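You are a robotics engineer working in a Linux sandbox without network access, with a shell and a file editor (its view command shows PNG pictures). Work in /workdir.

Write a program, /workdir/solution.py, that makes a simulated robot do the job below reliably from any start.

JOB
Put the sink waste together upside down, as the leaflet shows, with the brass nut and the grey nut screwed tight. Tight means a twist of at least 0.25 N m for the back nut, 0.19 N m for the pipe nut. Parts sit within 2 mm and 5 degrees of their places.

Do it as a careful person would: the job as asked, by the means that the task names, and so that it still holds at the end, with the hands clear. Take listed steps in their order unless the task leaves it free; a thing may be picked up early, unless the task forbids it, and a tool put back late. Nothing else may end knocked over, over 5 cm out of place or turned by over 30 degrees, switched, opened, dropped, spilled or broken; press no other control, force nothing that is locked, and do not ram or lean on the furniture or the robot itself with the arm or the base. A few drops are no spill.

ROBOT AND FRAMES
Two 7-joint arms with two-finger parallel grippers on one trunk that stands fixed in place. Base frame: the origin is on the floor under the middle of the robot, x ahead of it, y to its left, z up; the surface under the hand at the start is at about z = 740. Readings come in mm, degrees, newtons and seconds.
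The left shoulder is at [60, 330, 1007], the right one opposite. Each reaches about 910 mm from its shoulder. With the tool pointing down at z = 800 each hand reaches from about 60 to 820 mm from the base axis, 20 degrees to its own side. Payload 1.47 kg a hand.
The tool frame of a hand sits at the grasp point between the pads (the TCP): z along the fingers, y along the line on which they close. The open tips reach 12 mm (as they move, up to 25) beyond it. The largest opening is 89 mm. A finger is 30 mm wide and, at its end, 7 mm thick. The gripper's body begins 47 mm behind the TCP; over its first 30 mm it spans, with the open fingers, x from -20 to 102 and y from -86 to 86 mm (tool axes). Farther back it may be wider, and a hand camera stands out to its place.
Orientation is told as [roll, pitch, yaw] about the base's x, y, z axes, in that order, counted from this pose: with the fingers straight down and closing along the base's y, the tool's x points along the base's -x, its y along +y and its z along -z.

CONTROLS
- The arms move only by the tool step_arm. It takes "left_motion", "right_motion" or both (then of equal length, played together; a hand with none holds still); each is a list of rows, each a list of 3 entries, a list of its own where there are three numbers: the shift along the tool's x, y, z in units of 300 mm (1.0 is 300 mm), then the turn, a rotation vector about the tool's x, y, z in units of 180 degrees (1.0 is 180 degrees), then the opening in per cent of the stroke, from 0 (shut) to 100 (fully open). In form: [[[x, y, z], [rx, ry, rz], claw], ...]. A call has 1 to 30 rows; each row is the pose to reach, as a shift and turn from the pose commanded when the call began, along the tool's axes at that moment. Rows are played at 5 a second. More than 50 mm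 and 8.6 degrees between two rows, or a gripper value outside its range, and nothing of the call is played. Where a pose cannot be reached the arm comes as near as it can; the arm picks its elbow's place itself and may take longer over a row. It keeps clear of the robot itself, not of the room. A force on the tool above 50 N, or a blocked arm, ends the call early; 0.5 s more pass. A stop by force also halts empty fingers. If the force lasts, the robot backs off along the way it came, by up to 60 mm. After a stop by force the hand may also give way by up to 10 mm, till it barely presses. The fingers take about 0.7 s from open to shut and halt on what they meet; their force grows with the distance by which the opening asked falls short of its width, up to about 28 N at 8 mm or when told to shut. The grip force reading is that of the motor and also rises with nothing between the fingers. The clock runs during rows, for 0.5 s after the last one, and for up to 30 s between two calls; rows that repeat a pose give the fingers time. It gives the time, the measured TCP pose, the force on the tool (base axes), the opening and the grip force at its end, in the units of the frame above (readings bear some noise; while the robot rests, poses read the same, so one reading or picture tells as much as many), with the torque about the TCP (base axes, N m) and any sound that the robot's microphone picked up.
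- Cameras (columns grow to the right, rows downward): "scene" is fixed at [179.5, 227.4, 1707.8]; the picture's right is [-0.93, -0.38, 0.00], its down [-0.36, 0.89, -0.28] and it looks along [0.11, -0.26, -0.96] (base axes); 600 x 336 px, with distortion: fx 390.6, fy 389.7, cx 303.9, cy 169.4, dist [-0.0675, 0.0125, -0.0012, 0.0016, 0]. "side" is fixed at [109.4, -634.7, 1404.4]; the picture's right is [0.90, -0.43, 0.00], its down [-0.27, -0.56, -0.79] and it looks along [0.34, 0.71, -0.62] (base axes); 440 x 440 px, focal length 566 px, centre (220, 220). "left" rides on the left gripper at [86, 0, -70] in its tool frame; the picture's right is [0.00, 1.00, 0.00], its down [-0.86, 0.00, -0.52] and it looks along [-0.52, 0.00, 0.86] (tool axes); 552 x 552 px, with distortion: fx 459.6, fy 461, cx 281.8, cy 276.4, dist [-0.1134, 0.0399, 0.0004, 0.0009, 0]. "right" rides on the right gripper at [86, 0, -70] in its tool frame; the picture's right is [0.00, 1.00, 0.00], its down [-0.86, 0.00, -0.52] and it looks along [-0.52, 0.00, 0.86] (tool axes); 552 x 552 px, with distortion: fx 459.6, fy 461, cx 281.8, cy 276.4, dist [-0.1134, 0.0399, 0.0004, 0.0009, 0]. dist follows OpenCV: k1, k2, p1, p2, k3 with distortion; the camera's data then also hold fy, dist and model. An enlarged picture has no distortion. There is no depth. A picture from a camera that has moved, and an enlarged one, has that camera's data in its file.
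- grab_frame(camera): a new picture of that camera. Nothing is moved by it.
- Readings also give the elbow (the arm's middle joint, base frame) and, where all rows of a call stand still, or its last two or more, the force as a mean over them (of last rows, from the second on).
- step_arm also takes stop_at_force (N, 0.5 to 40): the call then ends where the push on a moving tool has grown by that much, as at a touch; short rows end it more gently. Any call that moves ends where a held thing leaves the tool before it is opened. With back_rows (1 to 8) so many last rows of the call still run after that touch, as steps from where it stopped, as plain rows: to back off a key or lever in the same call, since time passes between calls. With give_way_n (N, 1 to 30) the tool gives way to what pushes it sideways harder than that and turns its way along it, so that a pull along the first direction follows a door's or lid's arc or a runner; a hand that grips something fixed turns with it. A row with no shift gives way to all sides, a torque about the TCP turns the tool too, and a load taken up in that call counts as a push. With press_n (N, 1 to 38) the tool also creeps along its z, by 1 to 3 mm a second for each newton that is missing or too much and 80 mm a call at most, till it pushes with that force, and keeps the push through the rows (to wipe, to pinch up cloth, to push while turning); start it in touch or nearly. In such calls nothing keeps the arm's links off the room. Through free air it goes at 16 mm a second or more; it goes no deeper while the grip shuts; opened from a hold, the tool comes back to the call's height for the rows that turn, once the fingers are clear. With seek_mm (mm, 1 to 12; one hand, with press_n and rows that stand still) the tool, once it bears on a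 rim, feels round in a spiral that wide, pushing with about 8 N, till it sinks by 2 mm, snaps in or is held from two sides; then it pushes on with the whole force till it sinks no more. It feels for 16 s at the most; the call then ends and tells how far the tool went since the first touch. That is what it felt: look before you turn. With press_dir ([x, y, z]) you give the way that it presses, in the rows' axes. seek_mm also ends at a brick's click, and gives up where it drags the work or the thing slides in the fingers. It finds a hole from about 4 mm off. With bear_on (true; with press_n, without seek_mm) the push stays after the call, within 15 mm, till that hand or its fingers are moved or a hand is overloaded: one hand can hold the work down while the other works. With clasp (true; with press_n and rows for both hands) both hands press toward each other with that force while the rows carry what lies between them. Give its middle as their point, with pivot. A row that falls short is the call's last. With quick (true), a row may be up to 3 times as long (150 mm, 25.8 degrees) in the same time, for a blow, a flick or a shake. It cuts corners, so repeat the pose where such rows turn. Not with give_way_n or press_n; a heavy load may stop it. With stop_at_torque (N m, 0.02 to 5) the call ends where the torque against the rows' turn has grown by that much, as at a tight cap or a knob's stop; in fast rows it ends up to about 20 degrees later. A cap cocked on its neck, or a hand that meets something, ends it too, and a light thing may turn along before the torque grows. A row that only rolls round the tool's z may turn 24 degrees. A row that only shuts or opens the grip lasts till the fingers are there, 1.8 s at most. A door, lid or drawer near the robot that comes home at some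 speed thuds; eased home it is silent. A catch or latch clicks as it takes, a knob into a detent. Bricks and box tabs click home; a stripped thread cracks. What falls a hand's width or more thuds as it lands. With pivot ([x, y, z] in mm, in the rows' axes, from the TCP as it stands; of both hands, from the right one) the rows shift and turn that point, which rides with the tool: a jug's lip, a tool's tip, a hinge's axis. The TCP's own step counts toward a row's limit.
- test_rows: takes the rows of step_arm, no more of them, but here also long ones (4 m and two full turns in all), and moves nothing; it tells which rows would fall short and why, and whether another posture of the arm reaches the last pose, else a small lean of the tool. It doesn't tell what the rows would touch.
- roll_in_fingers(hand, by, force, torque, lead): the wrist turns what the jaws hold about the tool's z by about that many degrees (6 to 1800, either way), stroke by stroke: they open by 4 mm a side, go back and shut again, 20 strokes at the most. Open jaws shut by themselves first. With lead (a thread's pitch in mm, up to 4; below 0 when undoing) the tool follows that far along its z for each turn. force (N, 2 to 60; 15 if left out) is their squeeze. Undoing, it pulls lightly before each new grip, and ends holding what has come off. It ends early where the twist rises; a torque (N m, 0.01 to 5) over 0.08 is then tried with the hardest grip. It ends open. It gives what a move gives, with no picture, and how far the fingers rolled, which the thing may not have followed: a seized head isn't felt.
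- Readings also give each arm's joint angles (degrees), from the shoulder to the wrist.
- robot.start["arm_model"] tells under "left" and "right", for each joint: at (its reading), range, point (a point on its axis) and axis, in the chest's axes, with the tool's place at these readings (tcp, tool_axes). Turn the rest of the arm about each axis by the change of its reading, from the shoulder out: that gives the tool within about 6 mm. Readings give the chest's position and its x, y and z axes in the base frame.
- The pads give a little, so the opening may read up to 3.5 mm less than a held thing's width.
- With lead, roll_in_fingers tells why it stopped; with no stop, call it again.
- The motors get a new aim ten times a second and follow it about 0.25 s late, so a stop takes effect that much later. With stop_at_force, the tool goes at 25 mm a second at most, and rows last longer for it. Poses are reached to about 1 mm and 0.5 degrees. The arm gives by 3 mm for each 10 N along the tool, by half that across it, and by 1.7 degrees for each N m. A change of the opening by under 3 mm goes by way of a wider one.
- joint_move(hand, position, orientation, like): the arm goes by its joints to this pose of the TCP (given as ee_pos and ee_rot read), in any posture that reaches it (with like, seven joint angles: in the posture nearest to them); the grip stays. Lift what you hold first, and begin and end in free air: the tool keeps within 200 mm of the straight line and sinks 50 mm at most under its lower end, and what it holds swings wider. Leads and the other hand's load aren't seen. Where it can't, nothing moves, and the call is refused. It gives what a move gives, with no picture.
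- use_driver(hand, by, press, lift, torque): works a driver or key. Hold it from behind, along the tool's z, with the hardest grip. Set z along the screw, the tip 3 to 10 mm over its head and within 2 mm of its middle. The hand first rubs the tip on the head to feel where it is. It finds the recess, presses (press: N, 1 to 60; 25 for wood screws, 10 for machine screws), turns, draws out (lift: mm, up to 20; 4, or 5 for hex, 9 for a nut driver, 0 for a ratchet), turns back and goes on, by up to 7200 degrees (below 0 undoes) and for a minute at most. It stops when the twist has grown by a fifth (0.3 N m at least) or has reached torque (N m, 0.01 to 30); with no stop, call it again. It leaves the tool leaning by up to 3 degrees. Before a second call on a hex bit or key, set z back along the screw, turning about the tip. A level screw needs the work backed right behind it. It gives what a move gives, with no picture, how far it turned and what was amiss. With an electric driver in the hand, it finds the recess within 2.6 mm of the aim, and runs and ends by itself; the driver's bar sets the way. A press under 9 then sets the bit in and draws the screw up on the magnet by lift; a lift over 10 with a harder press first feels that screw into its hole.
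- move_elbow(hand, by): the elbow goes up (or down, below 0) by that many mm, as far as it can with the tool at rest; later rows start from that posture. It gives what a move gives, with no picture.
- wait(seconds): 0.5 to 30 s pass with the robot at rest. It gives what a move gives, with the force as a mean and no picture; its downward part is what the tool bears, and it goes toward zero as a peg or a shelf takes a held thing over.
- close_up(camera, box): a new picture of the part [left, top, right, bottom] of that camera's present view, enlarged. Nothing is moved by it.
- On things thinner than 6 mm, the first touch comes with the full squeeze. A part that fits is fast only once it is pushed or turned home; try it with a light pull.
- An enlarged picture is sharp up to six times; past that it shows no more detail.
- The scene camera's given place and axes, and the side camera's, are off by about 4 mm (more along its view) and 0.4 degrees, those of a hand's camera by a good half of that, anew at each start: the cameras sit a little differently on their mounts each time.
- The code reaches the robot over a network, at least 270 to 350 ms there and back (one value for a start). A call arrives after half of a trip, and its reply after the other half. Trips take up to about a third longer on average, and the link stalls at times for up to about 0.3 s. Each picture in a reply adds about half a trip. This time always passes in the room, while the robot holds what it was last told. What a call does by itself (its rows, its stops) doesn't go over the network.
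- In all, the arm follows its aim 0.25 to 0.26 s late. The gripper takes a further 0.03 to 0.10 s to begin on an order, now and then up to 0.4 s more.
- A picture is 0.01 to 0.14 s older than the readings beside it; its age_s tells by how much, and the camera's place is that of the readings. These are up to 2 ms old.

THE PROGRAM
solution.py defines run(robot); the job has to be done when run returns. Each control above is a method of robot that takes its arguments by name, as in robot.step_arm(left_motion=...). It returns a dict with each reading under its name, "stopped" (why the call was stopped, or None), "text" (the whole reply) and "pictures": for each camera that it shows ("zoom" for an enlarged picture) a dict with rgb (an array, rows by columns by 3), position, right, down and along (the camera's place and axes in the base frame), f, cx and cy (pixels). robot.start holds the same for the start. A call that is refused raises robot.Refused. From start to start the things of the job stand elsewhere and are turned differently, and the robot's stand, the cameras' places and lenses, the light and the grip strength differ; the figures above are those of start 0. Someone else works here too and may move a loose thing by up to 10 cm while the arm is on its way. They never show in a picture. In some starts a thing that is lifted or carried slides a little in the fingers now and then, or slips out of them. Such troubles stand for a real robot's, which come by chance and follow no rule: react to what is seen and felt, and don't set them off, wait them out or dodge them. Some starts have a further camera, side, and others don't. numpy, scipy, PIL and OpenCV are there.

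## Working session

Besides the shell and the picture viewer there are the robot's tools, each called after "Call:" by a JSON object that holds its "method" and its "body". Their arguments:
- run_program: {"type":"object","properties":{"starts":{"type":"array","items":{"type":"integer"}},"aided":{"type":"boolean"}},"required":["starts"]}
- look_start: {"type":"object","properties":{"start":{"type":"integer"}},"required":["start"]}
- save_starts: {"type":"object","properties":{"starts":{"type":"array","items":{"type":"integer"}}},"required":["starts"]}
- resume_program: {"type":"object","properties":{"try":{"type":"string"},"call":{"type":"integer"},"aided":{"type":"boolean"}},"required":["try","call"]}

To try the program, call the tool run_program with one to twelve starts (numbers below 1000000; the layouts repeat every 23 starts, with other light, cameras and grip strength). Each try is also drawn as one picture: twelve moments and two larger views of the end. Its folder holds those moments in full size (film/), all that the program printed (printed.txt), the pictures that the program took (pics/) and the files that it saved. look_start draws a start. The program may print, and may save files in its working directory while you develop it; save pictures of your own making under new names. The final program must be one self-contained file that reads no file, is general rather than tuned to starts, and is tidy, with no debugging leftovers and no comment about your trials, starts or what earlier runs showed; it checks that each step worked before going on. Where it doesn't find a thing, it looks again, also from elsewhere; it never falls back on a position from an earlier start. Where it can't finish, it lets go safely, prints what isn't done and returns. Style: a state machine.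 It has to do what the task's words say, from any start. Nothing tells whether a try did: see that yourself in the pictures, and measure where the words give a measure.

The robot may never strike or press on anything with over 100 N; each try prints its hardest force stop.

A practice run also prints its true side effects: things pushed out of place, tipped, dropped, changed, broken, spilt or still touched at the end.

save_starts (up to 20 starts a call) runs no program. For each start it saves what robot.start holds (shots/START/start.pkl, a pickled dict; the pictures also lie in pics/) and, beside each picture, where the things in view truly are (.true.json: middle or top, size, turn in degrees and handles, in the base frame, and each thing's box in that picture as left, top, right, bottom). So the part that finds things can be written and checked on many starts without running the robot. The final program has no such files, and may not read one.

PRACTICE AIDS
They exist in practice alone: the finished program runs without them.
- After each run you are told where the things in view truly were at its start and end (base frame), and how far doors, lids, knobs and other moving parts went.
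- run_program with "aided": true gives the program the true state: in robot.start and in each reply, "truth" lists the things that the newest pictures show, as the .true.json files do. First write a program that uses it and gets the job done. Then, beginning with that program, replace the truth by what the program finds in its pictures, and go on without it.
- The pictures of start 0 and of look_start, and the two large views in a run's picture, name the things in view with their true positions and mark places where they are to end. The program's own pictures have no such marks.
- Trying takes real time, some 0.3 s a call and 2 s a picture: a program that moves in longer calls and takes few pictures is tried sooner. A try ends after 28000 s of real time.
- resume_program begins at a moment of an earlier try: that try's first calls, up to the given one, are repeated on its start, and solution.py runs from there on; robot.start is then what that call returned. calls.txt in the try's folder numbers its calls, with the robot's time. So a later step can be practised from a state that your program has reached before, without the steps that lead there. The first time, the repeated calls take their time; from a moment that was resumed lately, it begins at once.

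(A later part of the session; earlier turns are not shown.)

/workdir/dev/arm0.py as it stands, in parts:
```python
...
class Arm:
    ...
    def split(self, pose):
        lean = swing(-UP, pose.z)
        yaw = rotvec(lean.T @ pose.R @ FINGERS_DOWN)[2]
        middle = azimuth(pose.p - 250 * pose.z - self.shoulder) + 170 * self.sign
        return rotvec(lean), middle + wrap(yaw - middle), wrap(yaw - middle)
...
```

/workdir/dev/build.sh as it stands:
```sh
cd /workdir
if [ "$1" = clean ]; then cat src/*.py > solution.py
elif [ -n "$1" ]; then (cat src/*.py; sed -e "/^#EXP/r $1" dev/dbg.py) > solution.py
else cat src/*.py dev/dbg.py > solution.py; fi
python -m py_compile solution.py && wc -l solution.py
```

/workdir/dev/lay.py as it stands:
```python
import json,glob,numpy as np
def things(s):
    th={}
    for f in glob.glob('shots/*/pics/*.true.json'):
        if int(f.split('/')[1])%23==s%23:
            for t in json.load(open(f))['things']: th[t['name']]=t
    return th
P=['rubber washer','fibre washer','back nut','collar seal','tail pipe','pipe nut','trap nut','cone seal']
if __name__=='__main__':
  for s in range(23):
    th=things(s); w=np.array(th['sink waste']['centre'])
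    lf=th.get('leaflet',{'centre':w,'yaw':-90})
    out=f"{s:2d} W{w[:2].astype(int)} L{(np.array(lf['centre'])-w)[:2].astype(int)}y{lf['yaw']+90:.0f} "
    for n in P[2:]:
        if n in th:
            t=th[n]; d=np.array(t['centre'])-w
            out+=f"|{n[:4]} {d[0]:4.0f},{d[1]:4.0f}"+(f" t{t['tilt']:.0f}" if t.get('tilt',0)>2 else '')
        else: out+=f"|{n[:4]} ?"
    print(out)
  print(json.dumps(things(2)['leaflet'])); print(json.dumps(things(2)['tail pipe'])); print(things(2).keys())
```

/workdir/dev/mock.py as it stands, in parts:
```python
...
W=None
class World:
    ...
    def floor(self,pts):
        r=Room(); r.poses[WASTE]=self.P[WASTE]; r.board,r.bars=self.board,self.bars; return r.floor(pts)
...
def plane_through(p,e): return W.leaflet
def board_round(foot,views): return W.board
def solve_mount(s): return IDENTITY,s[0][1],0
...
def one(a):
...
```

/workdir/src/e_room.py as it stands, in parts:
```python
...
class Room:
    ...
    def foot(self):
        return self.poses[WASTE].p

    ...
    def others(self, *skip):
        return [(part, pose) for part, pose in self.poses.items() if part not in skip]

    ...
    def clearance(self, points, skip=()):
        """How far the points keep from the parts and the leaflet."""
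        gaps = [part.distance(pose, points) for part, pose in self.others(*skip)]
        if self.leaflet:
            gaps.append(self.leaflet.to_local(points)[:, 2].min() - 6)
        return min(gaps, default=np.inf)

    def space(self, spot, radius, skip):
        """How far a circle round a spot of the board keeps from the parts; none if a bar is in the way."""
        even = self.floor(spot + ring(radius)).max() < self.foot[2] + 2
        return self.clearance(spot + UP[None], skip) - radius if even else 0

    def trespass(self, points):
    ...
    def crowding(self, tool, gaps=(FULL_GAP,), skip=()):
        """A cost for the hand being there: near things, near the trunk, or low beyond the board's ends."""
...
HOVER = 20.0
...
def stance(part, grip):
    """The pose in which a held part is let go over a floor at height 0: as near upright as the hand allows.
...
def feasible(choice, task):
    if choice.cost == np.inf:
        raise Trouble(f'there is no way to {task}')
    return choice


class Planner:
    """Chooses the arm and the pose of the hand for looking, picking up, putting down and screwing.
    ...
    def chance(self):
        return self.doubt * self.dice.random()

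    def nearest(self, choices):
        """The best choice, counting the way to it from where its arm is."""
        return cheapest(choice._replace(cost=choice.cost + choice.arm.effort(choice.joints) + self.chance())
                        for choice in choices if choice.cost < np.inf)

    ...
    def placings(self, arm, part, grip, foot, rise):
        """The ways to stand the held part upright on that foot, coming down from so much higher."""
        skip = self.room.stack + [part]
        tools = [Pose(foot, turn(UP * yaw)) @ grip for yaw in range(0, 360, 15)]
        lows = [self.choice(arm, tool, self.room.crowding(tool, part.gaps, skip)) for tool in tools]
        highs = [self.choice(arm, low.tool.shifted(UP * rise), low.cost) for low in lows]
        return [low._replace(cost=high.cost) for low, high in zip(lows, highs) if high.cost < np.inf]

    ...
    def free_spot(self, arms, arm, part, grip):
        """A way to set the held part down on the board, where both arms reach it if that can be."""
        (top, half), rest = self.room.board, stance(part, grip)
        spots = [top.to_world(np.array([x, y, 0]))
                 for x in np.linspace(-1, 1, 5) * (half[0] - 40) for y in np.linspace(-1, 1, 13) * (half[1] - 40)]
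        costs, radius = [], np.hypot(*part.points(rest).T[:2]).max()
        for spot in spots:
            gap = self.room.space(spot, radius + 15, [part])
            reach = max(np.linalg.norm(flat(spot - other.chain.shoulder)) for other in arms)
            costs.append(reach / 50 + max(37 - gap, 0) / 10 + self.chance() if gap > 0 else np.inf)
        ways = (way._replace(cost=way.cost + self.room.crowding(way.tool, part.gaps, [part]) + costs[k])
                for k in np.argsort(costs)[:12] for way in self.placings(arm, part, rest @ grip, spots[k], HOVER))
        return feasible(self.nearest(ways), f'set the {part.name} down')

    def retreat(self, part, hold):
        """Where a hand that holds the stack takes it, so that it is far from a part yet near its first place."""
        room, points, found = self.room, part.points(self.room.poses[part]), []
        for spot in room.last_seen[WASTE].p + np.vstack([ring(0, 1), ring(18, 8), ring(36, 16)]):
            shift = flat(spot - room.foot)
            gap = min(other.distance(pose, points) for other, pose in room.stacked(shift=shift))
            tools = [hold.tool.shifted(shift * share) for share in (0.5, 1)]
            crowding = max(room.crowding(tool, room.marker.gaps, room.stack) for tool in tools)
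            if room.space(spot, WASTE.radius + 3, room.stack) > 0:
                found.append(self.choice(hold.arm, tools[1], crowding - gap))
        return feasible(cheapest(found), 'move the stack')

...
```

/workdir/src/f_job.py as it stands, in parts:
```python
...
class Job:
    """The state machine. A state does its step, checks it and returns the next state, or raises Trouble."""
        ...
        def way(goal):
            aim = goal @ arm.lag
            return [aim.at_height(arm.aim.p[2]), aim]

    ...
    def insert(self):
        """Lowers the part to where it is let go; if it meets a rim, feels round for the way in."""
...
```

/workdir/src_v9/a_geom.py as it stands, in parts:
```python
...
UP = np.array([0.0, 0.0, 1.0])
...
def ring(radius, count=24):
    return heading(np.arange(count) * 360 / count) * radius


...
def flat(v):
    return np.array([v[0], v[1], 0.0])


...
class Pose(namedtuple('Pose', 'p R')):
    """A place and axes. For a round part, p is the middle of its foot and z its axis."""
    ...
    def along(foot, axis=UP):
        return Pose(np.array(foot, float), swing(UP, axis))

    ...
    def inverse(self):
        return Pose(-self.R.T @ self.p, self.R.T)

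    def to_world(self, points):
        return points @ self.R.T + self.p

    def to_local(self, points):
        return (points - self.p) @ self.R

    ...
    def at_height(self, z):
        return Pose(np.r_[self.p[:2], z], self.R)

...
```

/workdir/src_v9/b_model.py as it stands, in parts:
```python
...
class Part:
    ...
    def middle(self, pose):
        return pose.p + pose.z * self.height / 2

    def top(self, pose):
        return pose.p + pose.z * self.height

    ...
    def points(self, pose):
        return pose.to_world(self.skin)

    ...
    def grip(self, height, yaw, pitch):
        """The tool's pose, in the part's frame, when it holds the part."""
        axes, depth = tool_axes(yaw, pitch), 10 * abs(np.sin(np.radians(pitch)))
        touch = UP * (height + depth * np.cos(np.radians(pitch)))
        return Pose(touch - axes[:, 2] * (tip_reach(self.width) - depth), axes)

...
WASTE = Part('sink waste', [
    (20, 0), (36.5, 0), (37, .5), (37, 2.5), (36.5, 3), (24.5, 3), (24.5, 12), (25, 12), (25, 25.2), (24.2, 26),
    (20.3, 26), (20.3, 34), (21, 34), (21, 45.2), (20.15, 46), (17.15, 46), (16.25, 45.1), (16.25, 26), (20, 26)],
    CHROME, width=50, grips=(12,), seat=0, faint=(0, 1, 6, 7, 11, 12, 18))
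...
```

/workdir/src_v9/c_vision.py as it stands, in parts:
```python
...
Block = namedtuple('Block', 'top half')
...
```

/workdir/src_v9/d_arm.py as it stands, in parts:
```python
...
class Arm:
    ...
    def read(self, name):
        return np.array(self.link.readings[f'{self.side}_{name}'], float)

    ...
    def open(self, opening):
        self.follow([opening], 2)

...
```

```bash
cd /workdir && cat > dev/p9.py <<'E'
import sys; a=sys.argv[1:]; sys.argv=sys.argv[:1]
__name__='x'; exec(open('/workdir/dev/mock.py').read())
f=Job.make_room
def g(self):
    r=self.room; print('   make_room',self.part.name,self.repeats,'foot',r.foot,{p.name:(p.middle(q)-r.foot).round(0) for p,q in r.others(WASTE) if np.linalg.norm(q.p-r.poses[self.part].p)<130}); s=f(self); print('    ->',self.part.name); return s
Job.make_room=g
VERBOSE=True
print(one((int(a[1]),a[0])))
E
python dev/p9.py near 2 | cut -c1-260 | head -70
```

```text
== 2 L2 FAIL t334 cpu10 approaches 16 setdowns 2 ['drop rubber washer', 'shift'] [('set_down', 'tail pipe let go on something')]
       STATE find_waste None t3 ('right', array([ 432.9, -163.9, 1052.9]))
       STATE calibrate None t7 ('right', array([470. , -36.5, 965.6]))
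       STATE calibrate None t36 ('right', array([491.1, -34.8, 957.3]))
       STATE find_leaflet None t65 ('left', array([327.5,  91.1, 957.5]))
       STATE survey None t71 ('left', array([370.3,  45.3, 959.6]))
       STATE approach rubber washer t99 ('left', array([ 468.6, -148.1,  973.2]))
       STATE grasp rubber washer t108 ('left', array([432.2, 172.4, 798.5]))
       STATE align rubber washer t113 ('left', array([432. , 173.4, 771.9]))
     Setback: moving the rubber washer: the held thing left the tool
       STATE recover rubber washer t117 ('left', array([393. , -22.4, 832.5]))
       STATE find_stack rubber washer t119 ('left', array([393. , -22.4, 832.5]))
       STATE check rubber washer t127 ('left', array([348.1, -34.7, 973.2]))
       STATE find_part rubber washer t131 ('left', array([390.8,  -3.7, 845.5]))
       STATE approach rubber washer t135 ('left', array([359.6, -32.7, 965.2]))
        make_room rubber washer 0 foot [380.   -9.9 747.6] {'tail pipe': array([149.,   1.,  10.]), 'trap nut': array([ -21., -138.,   11.]), 'rubber washer': array([ 62., -57.,   2.])}
       STATE make_room rubber washer t135 ('left', array([359.6, -32.7, 965.2]))
         -> tail pipe
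       STATE approach tail pipe t135 ('left', array([359.6, -32.7, 965.2]))
       STATE grasp tail pipe t146 ('right', array([536.7,  -8.7, 828.5]))
       STATE align tail pipe t153 ('right', array([536.4,  -8.1, 772. ]))
       STATE set_down tail pipe t153 ('right', array([536.4,  -8.1, 772. ]))
       STATE check_top tail pipe t164 ('right', array([ 442.4, -216.9,  781. ]))
       STATE find_part tail pipe t164 ('right', array([ 442.4, -216.9,  781. ]))
       STATE approach rubber washer t170 ('right', array([ 418.6, -208.6,  965.2]))
        make_room rubber washer 2 foot [380.   -9.9 747.6] {'trap nut': array([ -21., -138.,   11.]), 'rubber washer': array([ 62., -57.,   2.]), 'tail pipe': array([  54., -183.,   20.])}
       STATE make_room rubber washer t170 ('right', array([ 418.6, -208.6,  965.2]))
         -> rubber washer
       STATE shift_stack rubber washer t170 ('right', array([ 418.6, -208.6,  965.2]))
       STATE find_stack rubber washer t186 ('right', array([354.7,  15.3, 782.9]))
       STATE check rubber washer t191 ('right', array([370.5, -18.3, 973.2]))
       STATE approach rubber washer t195 ('right', array([348.2,  26.2, 845.5]))
        make_room rubber washer 3 foot [354.4  15.5 747.6] {'trap nut': array([   5., -164.,   11.]), 'rubber washer': array([ 87., -83.,   2.]), 'tail pipe': array([  80., -208.,   20.])}
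       STATE make_room rubber washer t195 ('right', array([348.2,  26.2, 845.5]))
         -> tail pipe
       STATE approach tail pipe t195 ('right', array([348.2,  26.2, 845.5]))
       STATE grasp tail pipe t203 ('right', array([ 438.2, -204.4,  837.6]))
       STATE align tail pipe t209 ('right', array([ 438.7, -203.9,  781.8]))
       STATE set_down tail pipe t209 ('right', array([ 438.7, -203.9,  781.8]))
       STATE check_top tail pipe t221 ('right', array([ 445.9, -197.7,  807.2]))
       STATE find_part tail pipe t221 ('right', array([ 445.9, -197.7,  807.2]))
       STATE approach rubber washer t230 ('right', array([ 457.6, -241.4,  965.2]))
        make_room rubber washer 5 foot [354.4  15.5 747.6] {'trap nut': array([   5., -164.,   11.]), 'rubber washer': array([ 87., -83.,   2.])}
       STATE make_room rubber washer t230 ('right', array([ 457.6, -241.4,  965.2]))
     Setback: there is no way to take the rubber washer
       STATE recover rubber washer t230 ('right', array([ 457.6, -241.4,  965.2]))
       STATE find_stack rubber washer t230 ('right', array([ 457.6, -241.4,  965.2]))
       STATE check rubber washer t234 ('right', array([391. ,   0.9, 973.2]))
       STATE find_part rubber washer t239 ('right', array([342. ,  16. , 845.5]))
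       STATE approach rubber washer t245 ('right', array([458.3, -89.9, 965.2]))
        make_room rubber washer 0 foot [354.5  16.  747.6] {'trap nut': array([   5., -164.,   11.]), 'rubber washer': array([ 88., -83.,   2.])}
       STATE make_room rubber washer t245 ('right', array([458.3, -89.9, 965.2]))
     Setback: there is no way to take the rubber washer
       STATE recover rubber washer t245 ('right', array([458.3, -89.9, 965.2]))
       STATE check_top rubber washer t245 ('right', array([458.3, -89.9, 965.2]))
       STATE find_part rubber washer t245 ('right', array([458.3, -89.9, 965.2]))
       STATE approach rubber washer t249 ('right', array([ 480.8, -116.8,  965.2]))
        make_room rubber washer 0 foot [354.5  16.  747.6] {'trap nut': array([   5., -164.,   11.]), 'rubber washer': array([ 87., -83.,   2.])}
       STATE make_room rubber washer t249 ('right', array([ 480.8, -116.8,  965.2]))
     Setback: there is no way to take the rubber washer
       STATE recover rubber washer t249 ('right', array([ 480.8, -116.8,  965.2]))
       STATE find_stack rubber washer t249 ('right', array([ 480.8, -116.8,  965.2]))
       STATE check rubber washer t253 ('right', array([372.5,  23. , 973.2]))
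       STATE find_part rubber washer t259 ('right', array([342.6,  15.4, 845.5]))
       STATE approach rubber washer t265 ('right', array([481.7, -99.3, 965.2]))
        make_room rubber washer 0 foot [355.   15.4 747.6] {'trap nut': array([   4., -164.,   11.]), 'rubber washer': array([ 87., -82.,   2.])}
       STATE make_room rubber washer t265 ('right', array([481.7, -99.3, 965.2]))
     Setback: there is no way to take the rubber washer
       STATE recover rubber washer t265 ('right', array([481.7, -99.3, 965.2]))
       STATE find_stack rubber washer t265 ('right', array([481.7, -99.3, 965.2]))
```

```bash
cd /workdir && grep -n "def board_round" -A32 src/c_vision.py; python - <<'E'
import sys; sys.path.insert(0,'dev'); from ed import *
sub(E_,'''        spots = [top.to_world(np.array([x, y, 0]))
                 for x in np.linspace(-1, 1, 5) * (half[0] - 40) for y in np.linspace(-1, 1, 13) * (half[1] - 40)]
        costs, radius = [], np.hypot(*part.points(rest).T[:2]).max()
''','''        costs, radius = [], np.hypot(*part.points(rest).T[:2]).max()
        spots = [top.to_world(np.r_[(half - max(radius + 10, 40)) * [x, y], 0])
                 for x, y in product(np.linspace(-1, 1, 5), np.linspace(-1, 1, 13))]
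''')
s=open('dev/mock.py').read()
s=s.replace("def board_round(foot,views): return W.board","def board_round(foot,views): return Block(W.board.top.at_height(foot[2]),W.board.half)")
open('dev/mock.py','w').write(s)
E
export OMP_NUM_THREADS=1; time python dev/mock.py -t near,move,wedge 23:69 2>&1 | grep -v "the held thing left" | cut -c1-230
```

```text
317:def board_round(foot, views):
318-    """The middle, the axes and the half sizes of the plain rectangle on which the waste stands."""
319-    plans = [view.plan(round(foot[2]))[:3] for view in views]
320-    places = np.vstack([cells[seen] for cells, _, seen in plans])[:, :2] - foot[:2]
321-    hues = np.vstack([shades(rgb[seen])[:, :2] for _, rgb, seen in plans])
322-    hue = np.median(hues[np.abs(np.hypot(*places.T) - 55) < 10], axis=0)
323-    alike, seen = np.zeros((2, 500, 500))
324-    cell = tuple(np.clip(np.round(places / 2).astype(int) + 250, 0, 499).T)
325-    np.add.at(alike, cell, np.linalg.norm(hues - hue, axis=1) < 0.17)
326-    np.add.at(seen, cell, 1)
327-    mask = cv2.morphologyEx((alike > 0.5 * seen).astype(np.uint8), cv2.MORPH_OPEN, np.ones((12, 12)))
328-    _, labels, sizes, _ = cv2.connectedComponentsWithStats(mask)
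329-    if len(sizes) < 2:
330-        return None
331-    inside = (np.argwhere(labels == 1 + sizes[1:, 4].argmax()) - 250.5) * 2
332-    middle, sides, angle = cv2.minAreaRect(inside.astype(np.float32))
333-    axes = turn(UP * (angle + 90 * (sides[0] > sides[1])))
334-    return Block(Pose(foot + np.r_[middle, 0], axes), np.sort(sides) / 2 + 1)
== 23 L0 ok t809 cpu21 approaches 13 setdowns 0 ['move rubber washer', 'drop fibre washer', 'drop back nut', 'drop tail pipe', 'drop pipe nut'] [('grasp', 'left hand in the tray or cloth')]
== 24 L1 ok t837 cpu22 approaches 15 setdowns 0 ['move rubber washer', 'drop fibre washer', 'drop back nut', 'drop collar seal', 'drop tail pipe', 'drop pipe nut', 'drop cone seal'] 
== 25 L2 FAIL t437 cpu21 approaches 8 setdowns 11 ['move pipe nut', 'drop fibre washer', 'drop tail pipe'] [('insert', 'left hand hits pipe nut')]
     Setback: there is no way to set the tail pipe down
     Setback: there is no way to set the tail pipe down
     Setback: there is no way to set the tail pipe down
     Setback: there is no way to set the tail pipe down
     Setback: there is no way to set the tail pipe down
     Setback: there is no way to set the tail pipe down
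     Setback: there is no way to set the tail pipe down
     Setback: there is no way to set the tail pipe down
     Setback: there is no way to set the tail pipe down
     Setback: there is no way to set the tail pipe down
     Setback: there is no way to set the tail pipe down
     Not done: the tail pipe is not on; the pipe nut is not on; the trap nut is not on; the cone seal is not on; the pipe nut is not tight
== 26 L3 ok t834 cpu22 approaches 14 setdowns 0 ['drop rubber washer', 'drop fibre washer', 'drop collar seal', 'move cone seal', 'drop tail pipe', 'drop pipe nut'] [('grasp', 'right hand in the tray or cloth')]
== 27 L4 ok t833 cpu23 approaches 14 setdowns 0 ['drop fibre washer', 'drop tail pipe', 'move tail pipe', 'move cone seal', 'drop pipe nut', 'drop trap nut'] 
== 28 L5 ok t755 cpu19 approaches 12 setdowns 0 ['drop rubber washer', 'drop back nut', 'drop tail pipe', 'drop cone seal'] 
== 29 L6 ok t849 cpu28 approaches 14 setdowns 0 ['drop tail pipe', 'shift', 'move pipe nut', 'move pipe nut', 'drop trap nut', 'drop cone seal'] 
== 30 L7 ok t846 cpu23 approaches 15 setdowns 0 ['move rubber washer', 'drop fibre washer', 'drop collar seal', 'drop tail pipe', 'shift', 'drop pipe nut', 'drop cone seal'] 
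== 31 L8 ok t684 cpu19 approaches 12 setdowns 0 ['drop collar seal', 'move tail pipe', 'move trap nut', 'move cone seal'] 
== 32 L9 ok t710 cpu20 approaches 11 setdowns 0 ['drop rubber washer', 'drop back nut', 'drop tail pipe', 'shift'] 
<string>:735: UserWarning: Gimbal lock detected. Setting third angle to zero since it is not possible to uniquely determine all angles.
== 33 L10 ok t828 cpu26 approaches 16 setdowns 1 ['drop fibre washer', 'drop back nut', 'move trap nut', 'drop tail pipe', 'shift', 'drop pipe nut'] 
== 34 L11 ok t762 cpu21 approaches 15 setdowns 1 ['move rubber washer', 'drop tail pipe', 'move pipe nut', 'move cone seal'] 
== 35 L12 ok t725 cpu20 approaches 12 setdowns 0 ['move rubber washer', 'move tail pipe', 'drop pipe nut', 'drop cone seal'] 
== 36 L13 ok t823 cpu23 approaches 14 setdowns 0 ['drop rubber washer', 'drop fibre washer', 'drop back nut', 'move back nut', 'drop tail pipe', 'drop cone seal'] 
== 37 L14 ok t792 cpu23 approaches 16 setdowns 1 ['move rubber washer', 'move rubber washer', 'drop fibre washer', 'move fibre washer', 'drop tail pipe', 'drop trap nut'] 
== 38 L15 ok t804 cpu32 approaches 13 setdowns 0 ['drop fibre washer', 'move fibre washer', 'drop collar seal', 'drop tail pipe', 'drop pipe nut'] 
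== 39 L16 ok t796 cpu25 approaches 14 setdowns 0 ['move collar seal', 'drop tail pipe', 'shift', 'move tail pipe', 'drop trap nut', 'drop cone seal'] 
== 40 L17 ok t813 cpu21 approaches 15 setdowns 0 ['drop rubber washer', 'move rubber washer', 'move rubber washer', 'move fibre washer', 'drop back nut', 'drop tail pipe', 'drop trap nut', 'drop cone seal'] 
== 41 L18 ok t832 cpu22 approaches 15 setdowns 0 ['drop rubber washer', 'drop back nut', 'drop collar seal', 'move collar seal', 'drop tail pipe', 'shift', 'drop trap nut'] 
== 42 L19 ok t752 cpu20 approaches 13 setdowns 0 ['drop rubber washer', 'move collar seal', 'drop tail pipe', 'move tail pipe', 'drop trap nut'] 
== 43 L20 ok t810 cpu19 approaches 14 setdowns 0 ['drop rubber washer', 'drop fibre washer', 'drop back nut', 'drop collar seal', 'drop tail pipe', 'drop trap nut'] 
== 44 L21 ok t853 cpu23 approaches 15 setdowns 0 ['drop rubber washer', 'drop fibre washer', 'drop back nut', 'drop tail pipe', 'shift', 'drop pipe nut', 'drop cone seal'] 
== 45 L22 ok t795 cpu22 approaches 14 setdowns 0 ['drop rubber washer', 'move tail pipe', 'move pipe nut', 'drop fibre washer', 'drop collar seal', 'drop cone seal'] [('grasp', 'right hand hits tail pipe'), ('grasp', 'held collar 
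== 46 L0 ok t795 cpu23 approaches 13 setdowns 0 ['move tail pipe', 'drop fibre washer', 'drop collar seal', 'move tail pipe', 'drop pipe nut', 'drop trap nut'] 
== 47 L1 ok t750 cpu18 approaches 12 setdowns 0 ['drop tail pipe', 'drop pipe nut', 'drop trap nut', 'move trap nut'] 
== 48 L2 ok t757 cpu17 approaches 12 setdowns 0 ['drop rubber washer', 'drop fibre washer', 'drop back nut', 'move tail pipe'] 
== 49 L3 ok t788 cpu24 approaches 14 setdowns 0 ['drop rubber washer', 'drop back nut', 'drop collar seal', 'move tail pipe', 'drop pipe nut', 'drop trap nut'] 
== 50 L4 ok t830 cpu20 approaches 14 setdowns 0 ['move rubber washer', 'drop fibre washer', 'drop tail pipe', 'move trap nut', 'drop pipe nut', 'drop cone seal'] 
== 51 L5 ok t738 cpu20 approaches 12 setdowns 0 ['drop rubber washer', 'move tail pipe', 'drop trap nut', 'move trap nut'] 
== 52 L6 ok t767 cpu20 approaches 14 setdowns 0 ['drop rubber washer', 'move tail pipe', 'move pipe nut', 'move pipe nut', 'drop cone seal'] 
== 53 L7 ok t821 cpu26 approaches 15 setdowns 1 ['drop rubber washer', 'drop back nut', 'drop collar seal', 'drop tail pipe', 'shift'] 
== 54 L8 ok t757 cpu21 approaches 13 setdowns 0 ['drop rubber washer', 'drop fibre washer', 'drop back nut', 'move tail pipe', 'drop collar seal'] 
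== 55 L9 ok t755 cpu19 approaches 14 setdowns 1 ['move rubber washer', 'move rubber washer', 'drop tail pipe', 'drop pipe nut'] 
== 56 L10 ok t733 cpu18 approaches 11 setdowns 0 ['drop rubber washer', 'drop collar seal', 'drop tail pipe'] 
== 57 L11 ok t737 cpu18 approaches 13 setdowns 0 ['move fibre washer', 'drop tail pipe', 'shift', 'move pipe nut', 'drop trap nut'] 
== 58 L12 ok t751 cpu20 approaches 12 setdowns 0 ['drop fibre washer', 'drop collar seal', 'move collar seal', 'drop tail pipe'] 
== 59 L13 ok t824 cpu22 approaches 16 setdowns 1 ['move rubber washer', 'drop back nut', 'drop tail pipe', 'move pipe nut', 'drop trap nut'] 
== 60 L14 ok t798 cpu19 approaches 14 setdowns 0 ['drop fibre washer', 'move fibre washer', 'drop back nut', 'drop tail pipe', 'drop pipe nut', 'drop cone seal'] 
== 61 L15 ok t756 cpu19 approaches 12 setdowns 0 ['drop back nut', 'move back nut', 'drop collar seal', 'drop tail pipe'] 
== 62 L16 ok t821 cpu23 approaches 14 setdowns 0 ['drop fibre washer', 'drop collar seal', 'move trap nut', 'drop tail pipe', 'shift', 'drop pipe nut'] 
== 63 L17 ok t721 cpu20 approaches 12 setdowns 0 ['drop fibre washer', 'drop tail pipe', 'move pipe nut', 'move trap nut'] 
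== 64 L18 ok t926 cpu28 approaches 18 setdowns 1 ['drop rubber washer', 'drop back nut', 'drop collar seal', 'drop tail pipe', 'shift', 'drop pipe nut', 'drop trap nut', 'drop cone seal'] 
== 65 L19 ok t658 cpu18 approaches 11 setdowns 0 ['drop fibre washer', 'move tail pipe', 'move pipe nut', 'move pipe nut'] 
== 66 L20 ok t811 cpu20 approaches 14 setdowns 0 ['drop rubber washer', 'drop back nut', 'move trap nut', 'drop tail pipe', 'drop pipe nut', 'drop cone seal'] 
== 67 L21 ok t761 cpu20 approaches 12 setdowns 0 ['drop rubber washer', 'drop back nut', 'move back nut', 'drop tail pipe'] 
== 68 L22 ok t808 cpu20 approaches 14 setdowns 0 ['drop fibre washer', 'move back nut', 'move cone seal', 'drop tail pipe', 'shift', 'drop pipe nut'] [('grasp', 'held collar seal in the ground 7')]
real	8m23.174s
user	16m21.202s
sys	0m0.664s
```

```bash
cd /workdir && cat dev/exp_drop.py
```

```text
CAP=1900
def _setup(job):
    rng=np.random.default_rng(int(abs(job.link.readings['left_ee_pos'][0]*1000+job.link.readings['right_ee_pos'][1]*77)))
    _D['rng']=rng; k=rng.permutation(8)
    _D['drop']=[PARTS[1+i] for i in k[:4]]
    _D['flip']=[p for p in (PARTS[1+i] for i in k[4:]) if p not in (RUBBER,FIBRE,PIPE)]
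    _D['flips']=0
    print('EXP drops',[p.name for p in _D['drop']],'flips',[p.name for p in _D['flip']])
_carry=Job.carry
def _cr(self,target):
    arm,part=self.arm,self.part
    if part in _D['drop']:
        _D['drop'].remove(part)
        way=self.plan.low_route(arm,target,np.vstack([hand_skin(part.width),part.points(self.grip.inverse())]))
        rows=sum((a.towards(b,30,8) for a,b in zip([arm.aim]+way,way)),[])
        k=int(_D['rng'].integers(len(rows)//2,len(rows)+1))
        arm.follow(rows[:k]); print('EXP DROP',part.name,'row',k,'of',len(rows),'height %.0f'%(part.lowest(arm.pose@self.grip.inverse())-748))
        arm.follow([part.opening],1); arm.follow([0],1)
        raise Trouble('dropped on purpose')
    return _carry(self,target)
Job.carry=_cr
_approach=Job.approach
def _ap(self):
    part,room=self.part,self.room; pose=room.poses[part]
    if part in _D['flip'] and _D['flips']<1 and pose.z[2]>0.999 and np.linalg.norm(flat(pose.p-room.foot))>40:
        _D['flip'].remove(part)
        pose=pose.at_height(room.foot[2] if pose.p[2]>room.table+4 else room.table)
        room.poses[part]=part.centred(part.middle(pose),-UP)
        choice=self.plan.pick(self.arms,part)
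        if choice.cost==np.inf:
            print('EXP no way to flip',part.name); room.poses[part]=pose; return _approach(self)
        print('EXP FLIP',part.name,choice.arm.side,choice.tool.p,choice.tool.z*10,choice.joints); _D['flips']+=1
        try: self.travel(choice.arm,choice.tool.shifted(UP*45),part.opening); self.tool=choice.tool; self.grasp()
        except Trouble:
            room.poses[part]=pose; raise
        return self.set_down
    return _approach(self)
Job.approach=_ap
```

```bash
cd /workdir && cat > dev/p10.py <<'E'
import sys; a=sys.argv[1:]; sys.argv=sys.argv[:1]
__name__='x'; exec(open('/workdir/dev/mock.py').read())
f=Planner.free_spot
def g(self,arms,arm,part,grip):
    rest=stance(part,grip); print('FREE',arm.side,part.name,'grip',grip.p,grip.z,'rest',rest.p,rest.z,{p.name:(p.middle(q)-self.room.foot).round(0) for p,q in self.room.others(*self.room.stack)})
    top,half=self.room.board; radius=np.hypot(*part.points(rest).T[:2]).max()
    print(np.array([self.room.space(top.to_world(np.r_[(half - max(radius + 10, 40)) * [x, y], 0]),radius+15,[part]) for x, y in product(np.linspace(-1, 1, 5), np.linspace(-1, 1, 13))]).reshape(5,13).round())
    try: return f(self,arms,arm,part,grip)
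    except Trouble: raise KeyboardInterrupt
Planner.free_spot=g
print(one((int(a[1]),a[0])))
E
python dev/p10.py near,move,wedge 25 | cut -c1-400
```

```text
== 25 L2 FAIL t406 cpu9 approaches 8 setdowns 1 ['move pipe nut', 'drop fibre washer', 'drop tail pipe'] [('insert', 'left hand hits pipe nut')]
     Setback: moving the fibre washer: the held thing left the tool
     Setback: moving the tail pipe: the held thing left the tool
     FREE right tail pipe grip [12.7 -6.5 28.7] [-0.9  0.4  0.3] rest [ 42.3 -21.6  20.6] [-0.9  0.5 -0. ] {'pipe nut': array([-107.,   41.,   11.]), 'trap nut': array([ -21., -138.,   10.]), 'cone seal': array([-142., -200.,   -1.])}
     [[-44. -66. -65. -40. -29. -51. -61. -51. -29. -12.   0.   0.   0.]
      [-49. -66. -66. -44. -38. -65. -66. -65. -38.  -9.   0.   0.   0.]
      [-44. -66. -64. -39. -41. -66. -66. -66. -42. -12.   0.   0.   0.]
      [-32. -48. -46. -28. -38. -66. -66. -66. -38.  -9.   0.   0.   0.]
      [-16. -29. -27. -14. -29. -51. -62. -52. -30.  -3.   0.   0.   0.]]
     ENDLESS
```

```bash
cd /workdir && python - <<'E'
import sys,re; sys.path.insert(0,'dev'); from ed import *
sub(E_,'''    def space(self, spot, radius, skip):
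        """How far a circle round a spot of the board keeps from the parts; none if a bar is in the way."""
        even = self.floor(spot + ring(radius)).max() < self.foot[2] + 2
        return self.clearance(spot + UP[None], skip) - radius if even else 0
''','''    def space(self, points, skip):
        """How far points over the board keep from the parts; 0 if a bar is under them."""
        return self.clearance(points, skip) if self.floor(points).max() < self.foot[2] + 2 else 0
''')
s=open(E_).read()
a=s.index("        (top, half), rest = self.room.board"); b=s.index("    def retreat")
s=s[:a]+'''        room, hold, (top, half) = self.room, stance(part, grip) @ grip, self.room.board

        def spot_cost(spot):
            gap = room.space(spot + np.vstack([ring(part.radius + 15), ring(0, 1)]) + UP, [part])
            reach = max(np.linalg.norm(flat(spot - other.chain.shoulder)) for other in arms)
            return reach / 50 + max(37 - gap, 0) / 10 + self.chance() if gap > 0 else np.inf

        def way_cost(tool):
            points = part.points(tool @ grip.inverse())
            fits = room.space(points, [part]) > 8 and (np.abs(top.to_local(points)[:, :2]) < half).all()
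            return room.crowding(tool, part.gaps, [part]) if fits else np.inf

        spots = [top.to_world(np.r_[(half - 40) * share, 0])
                 for share in product(np.linspace(-1, 1, 5), np.linspace(-1, 1, 13))]
        ways = (way._replace(cost=way.cost + way_cost(way.tool) + spot_cost(spot))
                for spot in sorted(spots, key=spot_cost)[:12] for way in self.placings(arm, part, hold, spot, HOVER))
        return feasible(self.nearest(ways), f'set the {part.name} down')

'''+s[b:]
open(E_,'w').write(s)
sub(E_,"if room.space(spot, WASTE.radius + 3, room.stack) > 0:","if room.space(WASTE.points(Pose.along(spot)), room.stack) > 3:")
E
sh dev/build.sh; python dev/lint.py; export OMP_NUM_THREADS=1; python dev/mock.py -t near,move,wedge 25 33 2>&1 | cut -c1-230; time python dev/mock.py -t drop,flip,move 0:36 2>&1 | grep -v "the held thing left" | cut -c1-260
```

```text
1944 solution.py
UNDEFINED self in top
UNDEFINED pose in top
unused globals ['run']
unknown attributes ['R', '_replace', 'p', 'pitch', 'score']
unused attributes ['__getattr__', '__init__', '__matmul__', 'g', 'spot_cost', 'way', 'way_cost']
long lines [1887, 1897, 1903, 1913, 1914, 1922, 1924]
== 25 L2 ok t758 cpu20 approaches 14 setdowns 1 ['move pipe nut', 'drop fibre washer', 'drop tail pipe', 'move trap nut'] [('insert', 'left hand hits pipe nut'), ('set_down', 'right hand hits pipe nut')]
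     Setback: moving the fibre washer: the held thing left the tool
     Setback: moving the tail pipe: the held thing left the tool
== 33 L10 ok t840 cpu25 approaches 16 setdowns 1 ['drop fibre washer', 'drop back nut', 'move trap nut', 'drop tail pipe', 'shift', 'drop pipe nut'] 
     Setback: moving the fibre washer: the held thing left the tool
     Setback: moving the back nut: the held thing left the tool
     Setback: moving the tail pipe: the held thing left the tool
     Setback: moving the pipe nut: the held thing left the tool
== 0 L0 ok t741 cpu19 approaches 12 setdowns 1 ['move pipe nut', 'drop collar seal -1', 'move collar seal', 'tipped collar seal 72'] 
== 1 L1 ok t722 cpu17 approaches 12 setdowns 1 ['move rubber washer', 'drop collar seal -1', 'move collar seal', 'tipped collar seal 72'] 
== 2 L2 ok t751 cpu21 approaches 13 setdowns 1 ['move pipe nut', 'move pipe nut', 'move pipe nut', 'drop pipe nut -1', 'tipped pipe nut 68'] 
== 3 L3 FAIL t262 cpu10 approaches 14 setdowns 1 ['move rubber washer', 'move rubber washer'] 
     Setback: there is no way to take the rubber washer
     Setback: there is no way to take the rubber washer
     Setback: there is no way to take the rubber washer
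     Setback: there is no way to take the rubber washer
     Setback: there is no way to take the rubber washer
     Setback: there is no way to take the rubber washer
     Setback: there is no way to take the rubber washer
     Setback: there is no way to take the rubber washer
     Setback: there is no way to take the rubber washer
     Setback: there is no way to take the rubber washer
     Setback: there is no way to take the rubber washer
     Not done: the rubber washer is not on; the fibre washer is not on; the back nut is not on; the collar seal is not on; the tail pipe is not on; the pipe nut is not on; the trap nut is not on; the cone seal is not on; the back nut is not tight; the pipe nut
== 4 L4 ok t801 cpu23 approaches 15 setdowns 4 ['drop fibre washer -1', 'drop back nut -1', 'drop back nut -1', 'drop back nut -1', 'tipped back nut 64'] 
== 5 L5 ok t666 cpu18 approaches 10 setdowns 0 ['drop rubber washer -1', 'drop back nut 1', 'drop collar seal 1', 'move pipe nut'] 
     Setback: the back nut has left the fingers
== 6 L6 FAIL t449 cpu18 approaches 16 setdowns 0 ['move cone seal', 'drop pipe nut 0'] 
     Setback: there is no way to take the stack
     Setback: there is no way to take the stack
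     Setback: there is no way to take the stack
     Setback: there is no way to take the stack
     Setback: there is no way to take the stack
     Setback: there is no way to take the stack
     Setback: there is no way to take the stack
     Setback: there is no way to take the stack
     Setback: there is no way to take the stack
     Setback: there is no way to take the stack
     Not done: the pipe nut is not on; the trap nut is not on; the cone seal is not on; the pipe nut is not tight
== 7 L7 ok t742 cpu24 approaches 12 setdowns 1 ['move rubber washer', 'move back nut', 'drop pipe nut -1', 'drop pipe nut -0'] 
== 8 L8 ok t816 cpu25 approaches 13 setdowns 3 ['drop pipe nut -1', 'tipped pipe nut 68', 'drop pipe nut -1', 'tipped pipe nut 68'] 
== 9 L9 ok t650 cpu15 approaches 10 setdowns 0 ['move pipe nut', 'drop pipe nut 1', 'move trap nut', 'drop trap nut 1'] 
     Setback: the pipe nut has left the fingers
== 10 L10 ok t728 cpu22 approaches 12 setdowns 1 ['drop back nut 1', 'move tail pipe', 'drop pipe nut -1', 'move trap nut', 'tipped pipe nut 68'] [('grasp', 'left hand in the tray or cloth'), ('grasp', 'left hand hits trap nut')]
     Setback: the back nut has left the fingers
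== 11 L11 ok t640 cpu22 approaches 10 setdowns 0 ['move fibre washer', 'move tail pipe', 'drop pipe nut 1', 'drop trap nut 1'] 
     Setback: the pipe nut has left the fingers
     Setback: the trap nut has left the fingers
== 12 L12 ok t688 cpu19 approaches 10 setdowns 1 ['drop back nut -1', 'tipped back nut 64', 'drop back nut 1', 'drop pipe nut 1'] 
     Setback: the back nut has left the fingers
== 13 L13 ok t787 cpu33 approaches 13 setdowns 3 ['drop back nut -1', 'drop back nut -1', 'drop back nut -1', 'move tail pipe', 'tipped back nut 64'] 
== 14 L14 ok t735 cpu21 approaches 12 setdowns 1 ['drop rubber washer -1', 'move back nut', 'drop back nut 1', 'drop collar seal -1', 'tipped collar seal 72'] 
     Setback: the back nut has left the fingers
== 15 L15 ok t743 cpu30 approaches 12 setdowns 2 ['drop back nut -1', 'drop back nut -1', 'tipped back nut 64', 'move tail pipe'] [('align', 'left hand hits tail pipe')]
== 16 L16 FAIL t423 cpu17 approaches 6 setdowns 4 ['move rubber washer', 'move rubber washer', 'move rubber washer', 'drop back nut 1'] [('set_down', 'left falls short')]
     Setback: the back nut sticks on its way down
     Setback: the left arm does not get to its place
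     Setback: the left arm does not get to its place
     Setback: the left arm does not get to its place
     Setback: the left arm does not get to its place
     Setback: the left arm does not get to its place
     Setback: the left arm does not get to its place
     Setback: the left arm does not get to its place
     Setback: the left arm does not get to its place
     Setback: the left arm does not get to its place
     Setback: the left arm does not get to its place
     Setback: the left arm does not get to its place
     Not done: the back nut is not on; the collar seal is not on; the tail pipe is not on; the pipe nut is not on; the trap nut is not on; the cone seal is not on; the back nut is not tight; the pipe nut is not tight
== 17 L17 ok t630 cpu24 approaches 11 setdowns 0 ['move tail pipe', 'move tail pipe', 'move tail pipe', 'move tail pipe'] 
== 18 L18 ok t711 cpu17 approaches 11 setdowns 1 ['drop back nut 1', 'drop trap nut -1', 'tipped trap nut 68', 'move trap nut'] 
== 19 L19 ok t708 cpu18 approaches 12 setdowns 0 ['move pipe nut', 'drop pipe nut -0', 'move pipe nut', 'move cone seal'] 
== 20 L20 ok t806 cpu25 approaches 15 setdowns 2 ['drop rubber washer -1', 'drop collar seal -1', 'move pipe nut', 'move trap nut'] 
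== 21 L21 ok t795 cpu24 approaches 13 setdowns 4 ['drop back nut -1', 'drop back nut -1', 'drop back nut -1', 'drop back nut -1', 'tipped back nut 64'] 
== 22 L22 ok t750 cpu25 approaches 13 setdowns 1 ['move fibre washer', 'drop collar seal 1', 'move pipe nut', 'drop pipe nut -1', 'tipped pipe nut 68'] [('grasp', 'held collar seal in the ground 7')]
== 23 L0 ok t747 cpu18 approaches 12 setdowns 1 ['move rubber washer', 'drop fibre washer 1', 'drop back nut -1', 'move back nut'] [('grasp', 'left hand in the tray or cloth')]
     Setback: the fibre washer has left the fingers
== 24 L1 ok t760 cpu24 approaches 13 setdowns 2 ['move rubber washer', 'drop collar seal -1', 'drop collar seal -1', 'move tail pipe', 'tipped collar seal 72'] 
== 25 L2 ok t677 cpu21 approaches 10 setdowns 0 ['drop collar seal 1', 'move trap nut', 'move trap nut', 'move trap nut'] 
== 26 L3 ok t748 cpu25 approaches 11 setdowns 0 ['drop back nut 1', 'drop pipe nut 0', 'drop trap nut -0', 'move trap nut'] 
     Setback: the back nut has left the fingers
== 27 L4 ok t756 cpu28 approaches 12 setdowns 2 ['drop trap nut -1', 'drop trap nut -1', 'move trap nut', 'drop trap nut 0'] 
== 28 L5 ok t768 cpu25 approaches 12 setdowns 2 ['drop rubber washer -1', 'drop collar seal 1', 'drop trap nut -1', 'drop trap nut -1', 'tipped trap nut 68'] 
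== 29 L6 ok t726 cpu26 approaches 11 setdowns 1 ['move fibre washer', 'drop collar seal -1', 'tipped collar seal 72', 'drop trap nut 1'] 
     Setback: the trap nut has left the fingers
== 30 L7 ok t654 cpu22 approaches 10 setdowns 0 ['move rubber washer', 'drop pipe nut 1', 'drop trap nut 1', 'move cone seal'] 
     Setback: the pipe nut has left the fingers
     Setback: the trap nut has left the fingers
== 31 L8 ok t706 cpu23 approaches 11 setdowns 1 ['drop back nut -1', 'move back nut', 'tipped back nut 64', 'drop pipe nut 1'] 
     Setback: the pipe nut has left the fingers
== 32 L9 ok t621 cpu16 approaches 8 setdowns 0 ['drop back nut 1', 'drop trap nut 1', 'drop cone seal 1'] 
     Setback: the back nut has left the fingers
     Setback: the cone seal has left the fingers
== 33 L10 ok t804 cpu25 approaches 14 setdowns 3 ['move collar seal', 'move collar seal', 'drop pipe nut -1', 'drop pipe nut -1', 'tipped pipe nut 68'] 
== 34 L11 ok t754 cpu26 approaches 16 setdowns 3 ['move rubber washer', 'drop pipe nut -1', 'move cone seal', 'drop pipe nut -1', 'tipped pipe nut 68'] 
== 35 L12 ok t656 cpu21 approaches 10 setdowns 0 ['move rubber washer', 'drop collar seal 1', 'drop tail pipe 1', 'move pipe nut'] 
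real	6m42.329s
user	13m0.141s
sys	0m0.573s
```

```bash
cd /workdir && export OMP_NUM_THREADS=1; (python dev/p9.py drop,flip,move 3 | grep -v "STATE \(find\|check\|recov\)" | cut -c1-260 | head -24) & (python dev/p9.py drop,flip,move 6 | grep "  make_room" | cut -c1-460 | head -2); wait; python dev/p9.py drop,flip,move 16 | cut -c1-200 | sed -n '/approach back/,$p' | head -24
```

```text
== 3 L3 FAIL t262 cpu9 approaches 14 setdowns 1 ['move rubber washer', 'move rubber washer'] 
       STATE calibrate None t7 ('right', array([488.2, -31.6, 965.6]))
       STATE calibrate None t35 ('right', array([ 690.3, -134.9,  957.2]))
       STATE survey None t71 ('left', array([570.1, -54.7, 959.9]))
       STATE approach rubber washer t106 ('right', array([ 631.8, -311.2,  973.5]))
       STATE approach rubber washer t122 ('right', array([611.8,  44.2, 965.5]))
        make_room rubber washer 1 foot [ 580.1 -109.7  747.9] {'back nut': array([45., 97.,  7.]), 'trap nut': array([90., -1., 10.]), 'rubber washer': array([141.,  92.,  -6.])}
       STATE make_room rubber washer t122 ('right', array([611.8,  44.2, 965.5]))
         -> back nut
       STATE approach back nut t122 ('right', array([611.8,  44.2, 965.5]))
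       STATE grasp back nut t128 ('right', array([625.2, -13.1, 799.8]))
       STATE align back nut t133 ('right', array([625. , -13. , 773.5]))
       STATE set_down back nut t133 ('right', array([625. , -13. , 773.5]))
       STATE approach rubber washer t149 ('right', array([591.8, -41.6, 965.5]))
        make_room rubber washer 3 foot [ 580.1 -109.7  747.9] {'trap nut': array([90., -1., 10.]), 'rubber washer': array([141.,  92.,  -6.]), 'back nut': array([ 30., 100.,   8.])}
       STATE make_room rubber washer t149 ('right', array([591.8, -41.6, 965.5]))
     Setback: there is no way to take the rubber washer
       STATE approach rubber washer t162 ('right', array([702.4, -53.7, 965.5]))
        make_room rubber washer 0 foot [ 579.6 -109.7  747.9] {'trap nut': array([91., -1., 10.]), 'back nut': array([ 30., 100.,   8.]), 'rubber washer': array([141.,  92.,  -6.])}
       STATE make_room rubber washer t162 ('right', array([702.4, -53.7, 965.5]))
     Setback: there is no way to take the rubber washer
       STATE approach rubber washer t175 ('right', array([703.6, -34.7, 965.5]))
        make_room rubber washer 0 foot [ 579.8 -110.   747.9] {'trap nut': array([90., -1., 10.]), 'back nut': array([ 30., 100.,   8.]), 'rubber washer': array([141.,  93.,  -6.])}
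       STATE make_room rubber washer t175 ('right', array([703.6, -34.7, 965.5]))
        make_room pipe nut 0 foot [379.4  39.7 748.3] {'rubber washer': array([0., 0., 6.]), 'fibre washer': array([ 0.,  0., 10.]), 'back nut': array([ 0.,  0., 20.]), 'collar seal': array([ 0.,  0., 46.]), 'tail pipe': array([ 0.,  0., 95.]), 'pipe nut': array([-26., -60.,  26.])}
        make_room pipe nut 0 foot [380.1  40.2 748.3] {'rubber washer': array([0., 0., 6.]), 'fibre washer': array([ 0.,  0., 10.]), 'back nut': array([ 0.,  0., 20.]), 'collar seal': array([ 0.,  0., 46.]), 'tail pipe': array([ 0.,  0., 95.]), 'pipe nut': array([-27., -60.,  26.])}
       STATE approach back nut t204 ('left', array([429.9, -22.3, 850.4]))
       STATE grasp back nut t211 ('left', array([475. ,  86.2, 799.7]))
       STATE align back nut t216 ('left', array([475.1,  87.3, 773.1]))
       STATE insert back nut t220 ('left', array([433.9, -24.7, 837.5]))
     Setback: the back nut sticks on its way down
       STATE recover back nut t232 ('left', array([429.9,  -9.9, 801.8]))
       STATE find_stack back nut t232 ('left', array([429.9,  -9.9, 801.8]))
     Setback: the left arm does not get to its place
       STATE recover back nut t242 ('left', array([429.9,  -9.9, 801.7]))
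       STATE find_stack back nut t242 ('left', array([429.9,  -9.9, 801.7]))
     Setback: the left arm does not get to its place
       STATE recover back nut t259 ('left', array([429.9,  -9.9, 801.5]))
       STATE set_down back nut t259 ('left', array([429.9,  -9.9, 801.5]))
     Setback: the left arm does not get to its place
       STATE recover back nut t276 ('left', array([430.1,  -9.9, 803.4]))
       STATE find_stack back nut t276 ('left', array([430.1,  -9.9, 803.4]))
     Setback: the left arm does not get to its place
       STATE recover back nut t292 ('left', array([430. , -10.1, 805. ]))
       STATE find_stack back nut t292 ('left', array([430. , -10.1, 805. ]))
     Setback: the left arm does not get to its place
       STATE recover back nut t308 ('left', array([430. ,  -9.9, 806.3]))
       STATE set_down back nut t308 ('left', array([430. ,  -9.9, 806.3]))
     Setback: the left arm does not get to its place
       STATE recover back nut t330 ('left', array([430.1, -10.1, 807.7]))
```

```bash
cd /workdir && cat > dev/s5.py <<'E'
import glob,re,numpy as np
np.set_printoptions(precision=0,suppress=True)
slips={};n=0
for f in sorted(glob.glob('runs/0[2-9][0-9]_*/printed.txt')):
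    L=open(f).read().split('\n')
    if not any('STATE survey' in l for l in L): continue
    n+=1; first={};last={};done=set();state='';part=''
    for l in L:
        m=re.match(r'STATE (\w+) (.*) t[\d.]+ cpu',l)
        if m:
            state,part=m.groups()
            if state=='grasp' and part not in done:
                done.add(part)
                if part in first and np.linalg.norm(first[part]-last[part][0])>15: print(f[5:18],part,first[part]-first['sink waste']*[1,1,0],'->',last[part][0]-first['sink waste']*[1,1,0],'tilt',last[part][1],'x0',first['sink waste'][0])
        m=re.match(r'\s+SEE v\d+ ([a-z ]+) ([\d.]+) \[(.*?)\] tilt ([\d.]+)',l)
        if m and float(m[2])>0.6:
            p=np.array(m[3].split(),float); first.setdefault(m[1],p); last[m[1]]=p,m[4]
        if 'held thing left' in l and 'STOP' in l: slips.setdefault((part,state),[]).append(f[5:8])
print(n); 
for k,v in sorted(slips.items()): print(k,v)
E
python dev/s5.py
```

```text
026_start71/p collar seal [-108.  -83.  753.] -> [-154.  -43.  747.] tilt 0.1 x0 378.9
026_start73/p collar seal [-99. -40. 755.] -> [-135.  -41.  748.] tilt 0.2 x0 381.3
026_start73/p tail pipe [ 82. -44. 795.] -> [ 80.  16. 768.] tilt 93.3 x0 381.3
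026_start74/p collar seal [-84.  13. 755.] -> [-80.  28. 756.] tilt 0.2 x0 379.7
026_start82/p collar seal [-142.   48.  747.] -> [-143.   -9.  748.] tilt 0.1 x0 381.5
027_start81/p collar seal [-50. 102. 754.] -> [ 39. 110. 756.] tilt 0.1 x0 379.9
027_start87/p pipe nut [ -17. -177.  762.] -> [ -55. -107.  762.] tilt 0.2 x0 530.7
033_start101/ collar seal [-79.  94. 754.] -> [-49.  47. 756.] tilt 0.2 x0 380.7
033_start98/p trap nut [  12. -196.  760.] -> [  31. -139.  759.] tilt 0.4 x0 380.8
034_start110/ collar seal [-133.   99.  746.] -> [-142.   29.  747.] tilt 0.1 x0 528.5
034_start111/ cone seal [-140. -197.  747.] -> [-135. -122.  748.] tilt 0.4 x0 429.6
035_start128/ back nut [ 42.  93. 756.] -> [-41.  92. 757.] tilt 0.2 x0 382.1
036_start143/ trap nut [  36. -172.  761.] -> [ -23. -178.  759.] tilt 0.3 x0 381.3
036_start145/ pipe nut [-122. -159.  759.] -> [-157. -108.  754.] tilt 0.1 x0 430.7
036_start149/ pipe nut [-74. 100. 762.] -> [ 27. 102. 761.] tilt 0.1 x0 429.6
037_start153/ cone seal [-114.  -62.  753.] -> [-152.  -21.  747.] tilt 0.3 x0 380.7
037_start156/ cone seal [-110.  -97.  753.] -> [-145.  -31.  746.] tilt 0.4 x0 528.9
037_start161/ rubber washer [ -4. -10. 743.] -> [ 50. 182. 758.] tilt 0.1 x0 380.2
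038_start164/ collar seal [-107.   71.  753.] -> [-156.   31.  747.] tilt 0.1 x0 580.8
038_start169/ cone seal [-125. -121.  747.] -> [-145.  -98.  747.] tilt 0.5 x0 529.5
038_start170/ cone seal [ -17. -201.  757.] -> [  49. -131.  755.] tilt 0.3 x0 380.7
038_start173/ collar seal [-48. 100. 756.] -> [ 21. 112. 756.] tilt 0.4 x0 378.1
038_start175/ rubber washer [ -1.  -4. 743.] -> [ 52. 187. 759.] tilt 0.1 x0 428.5
99
('back nut', 'align') ['036', '037', '038']
('back nut', 'insert') ['038']
('back nut', 'set_down') ['036', '036']
('cone seal', 'align') ['036', '036', '038', '038']
('fibre washer', 'align') ['034', '038']
('fibre washer', 'grasp') ['036', '038']
('fibre washer', 'insert') ['034']
('pipe nut', 'align') ['034']
('pipe nut', 'screw') ['032', '032']
('pipe nut', 'tighten') ['033', '036', '037']
('rubber washer', 'align') ['038', '038']
('trap nut', 'align') ['034', '034', '034', '038']
```

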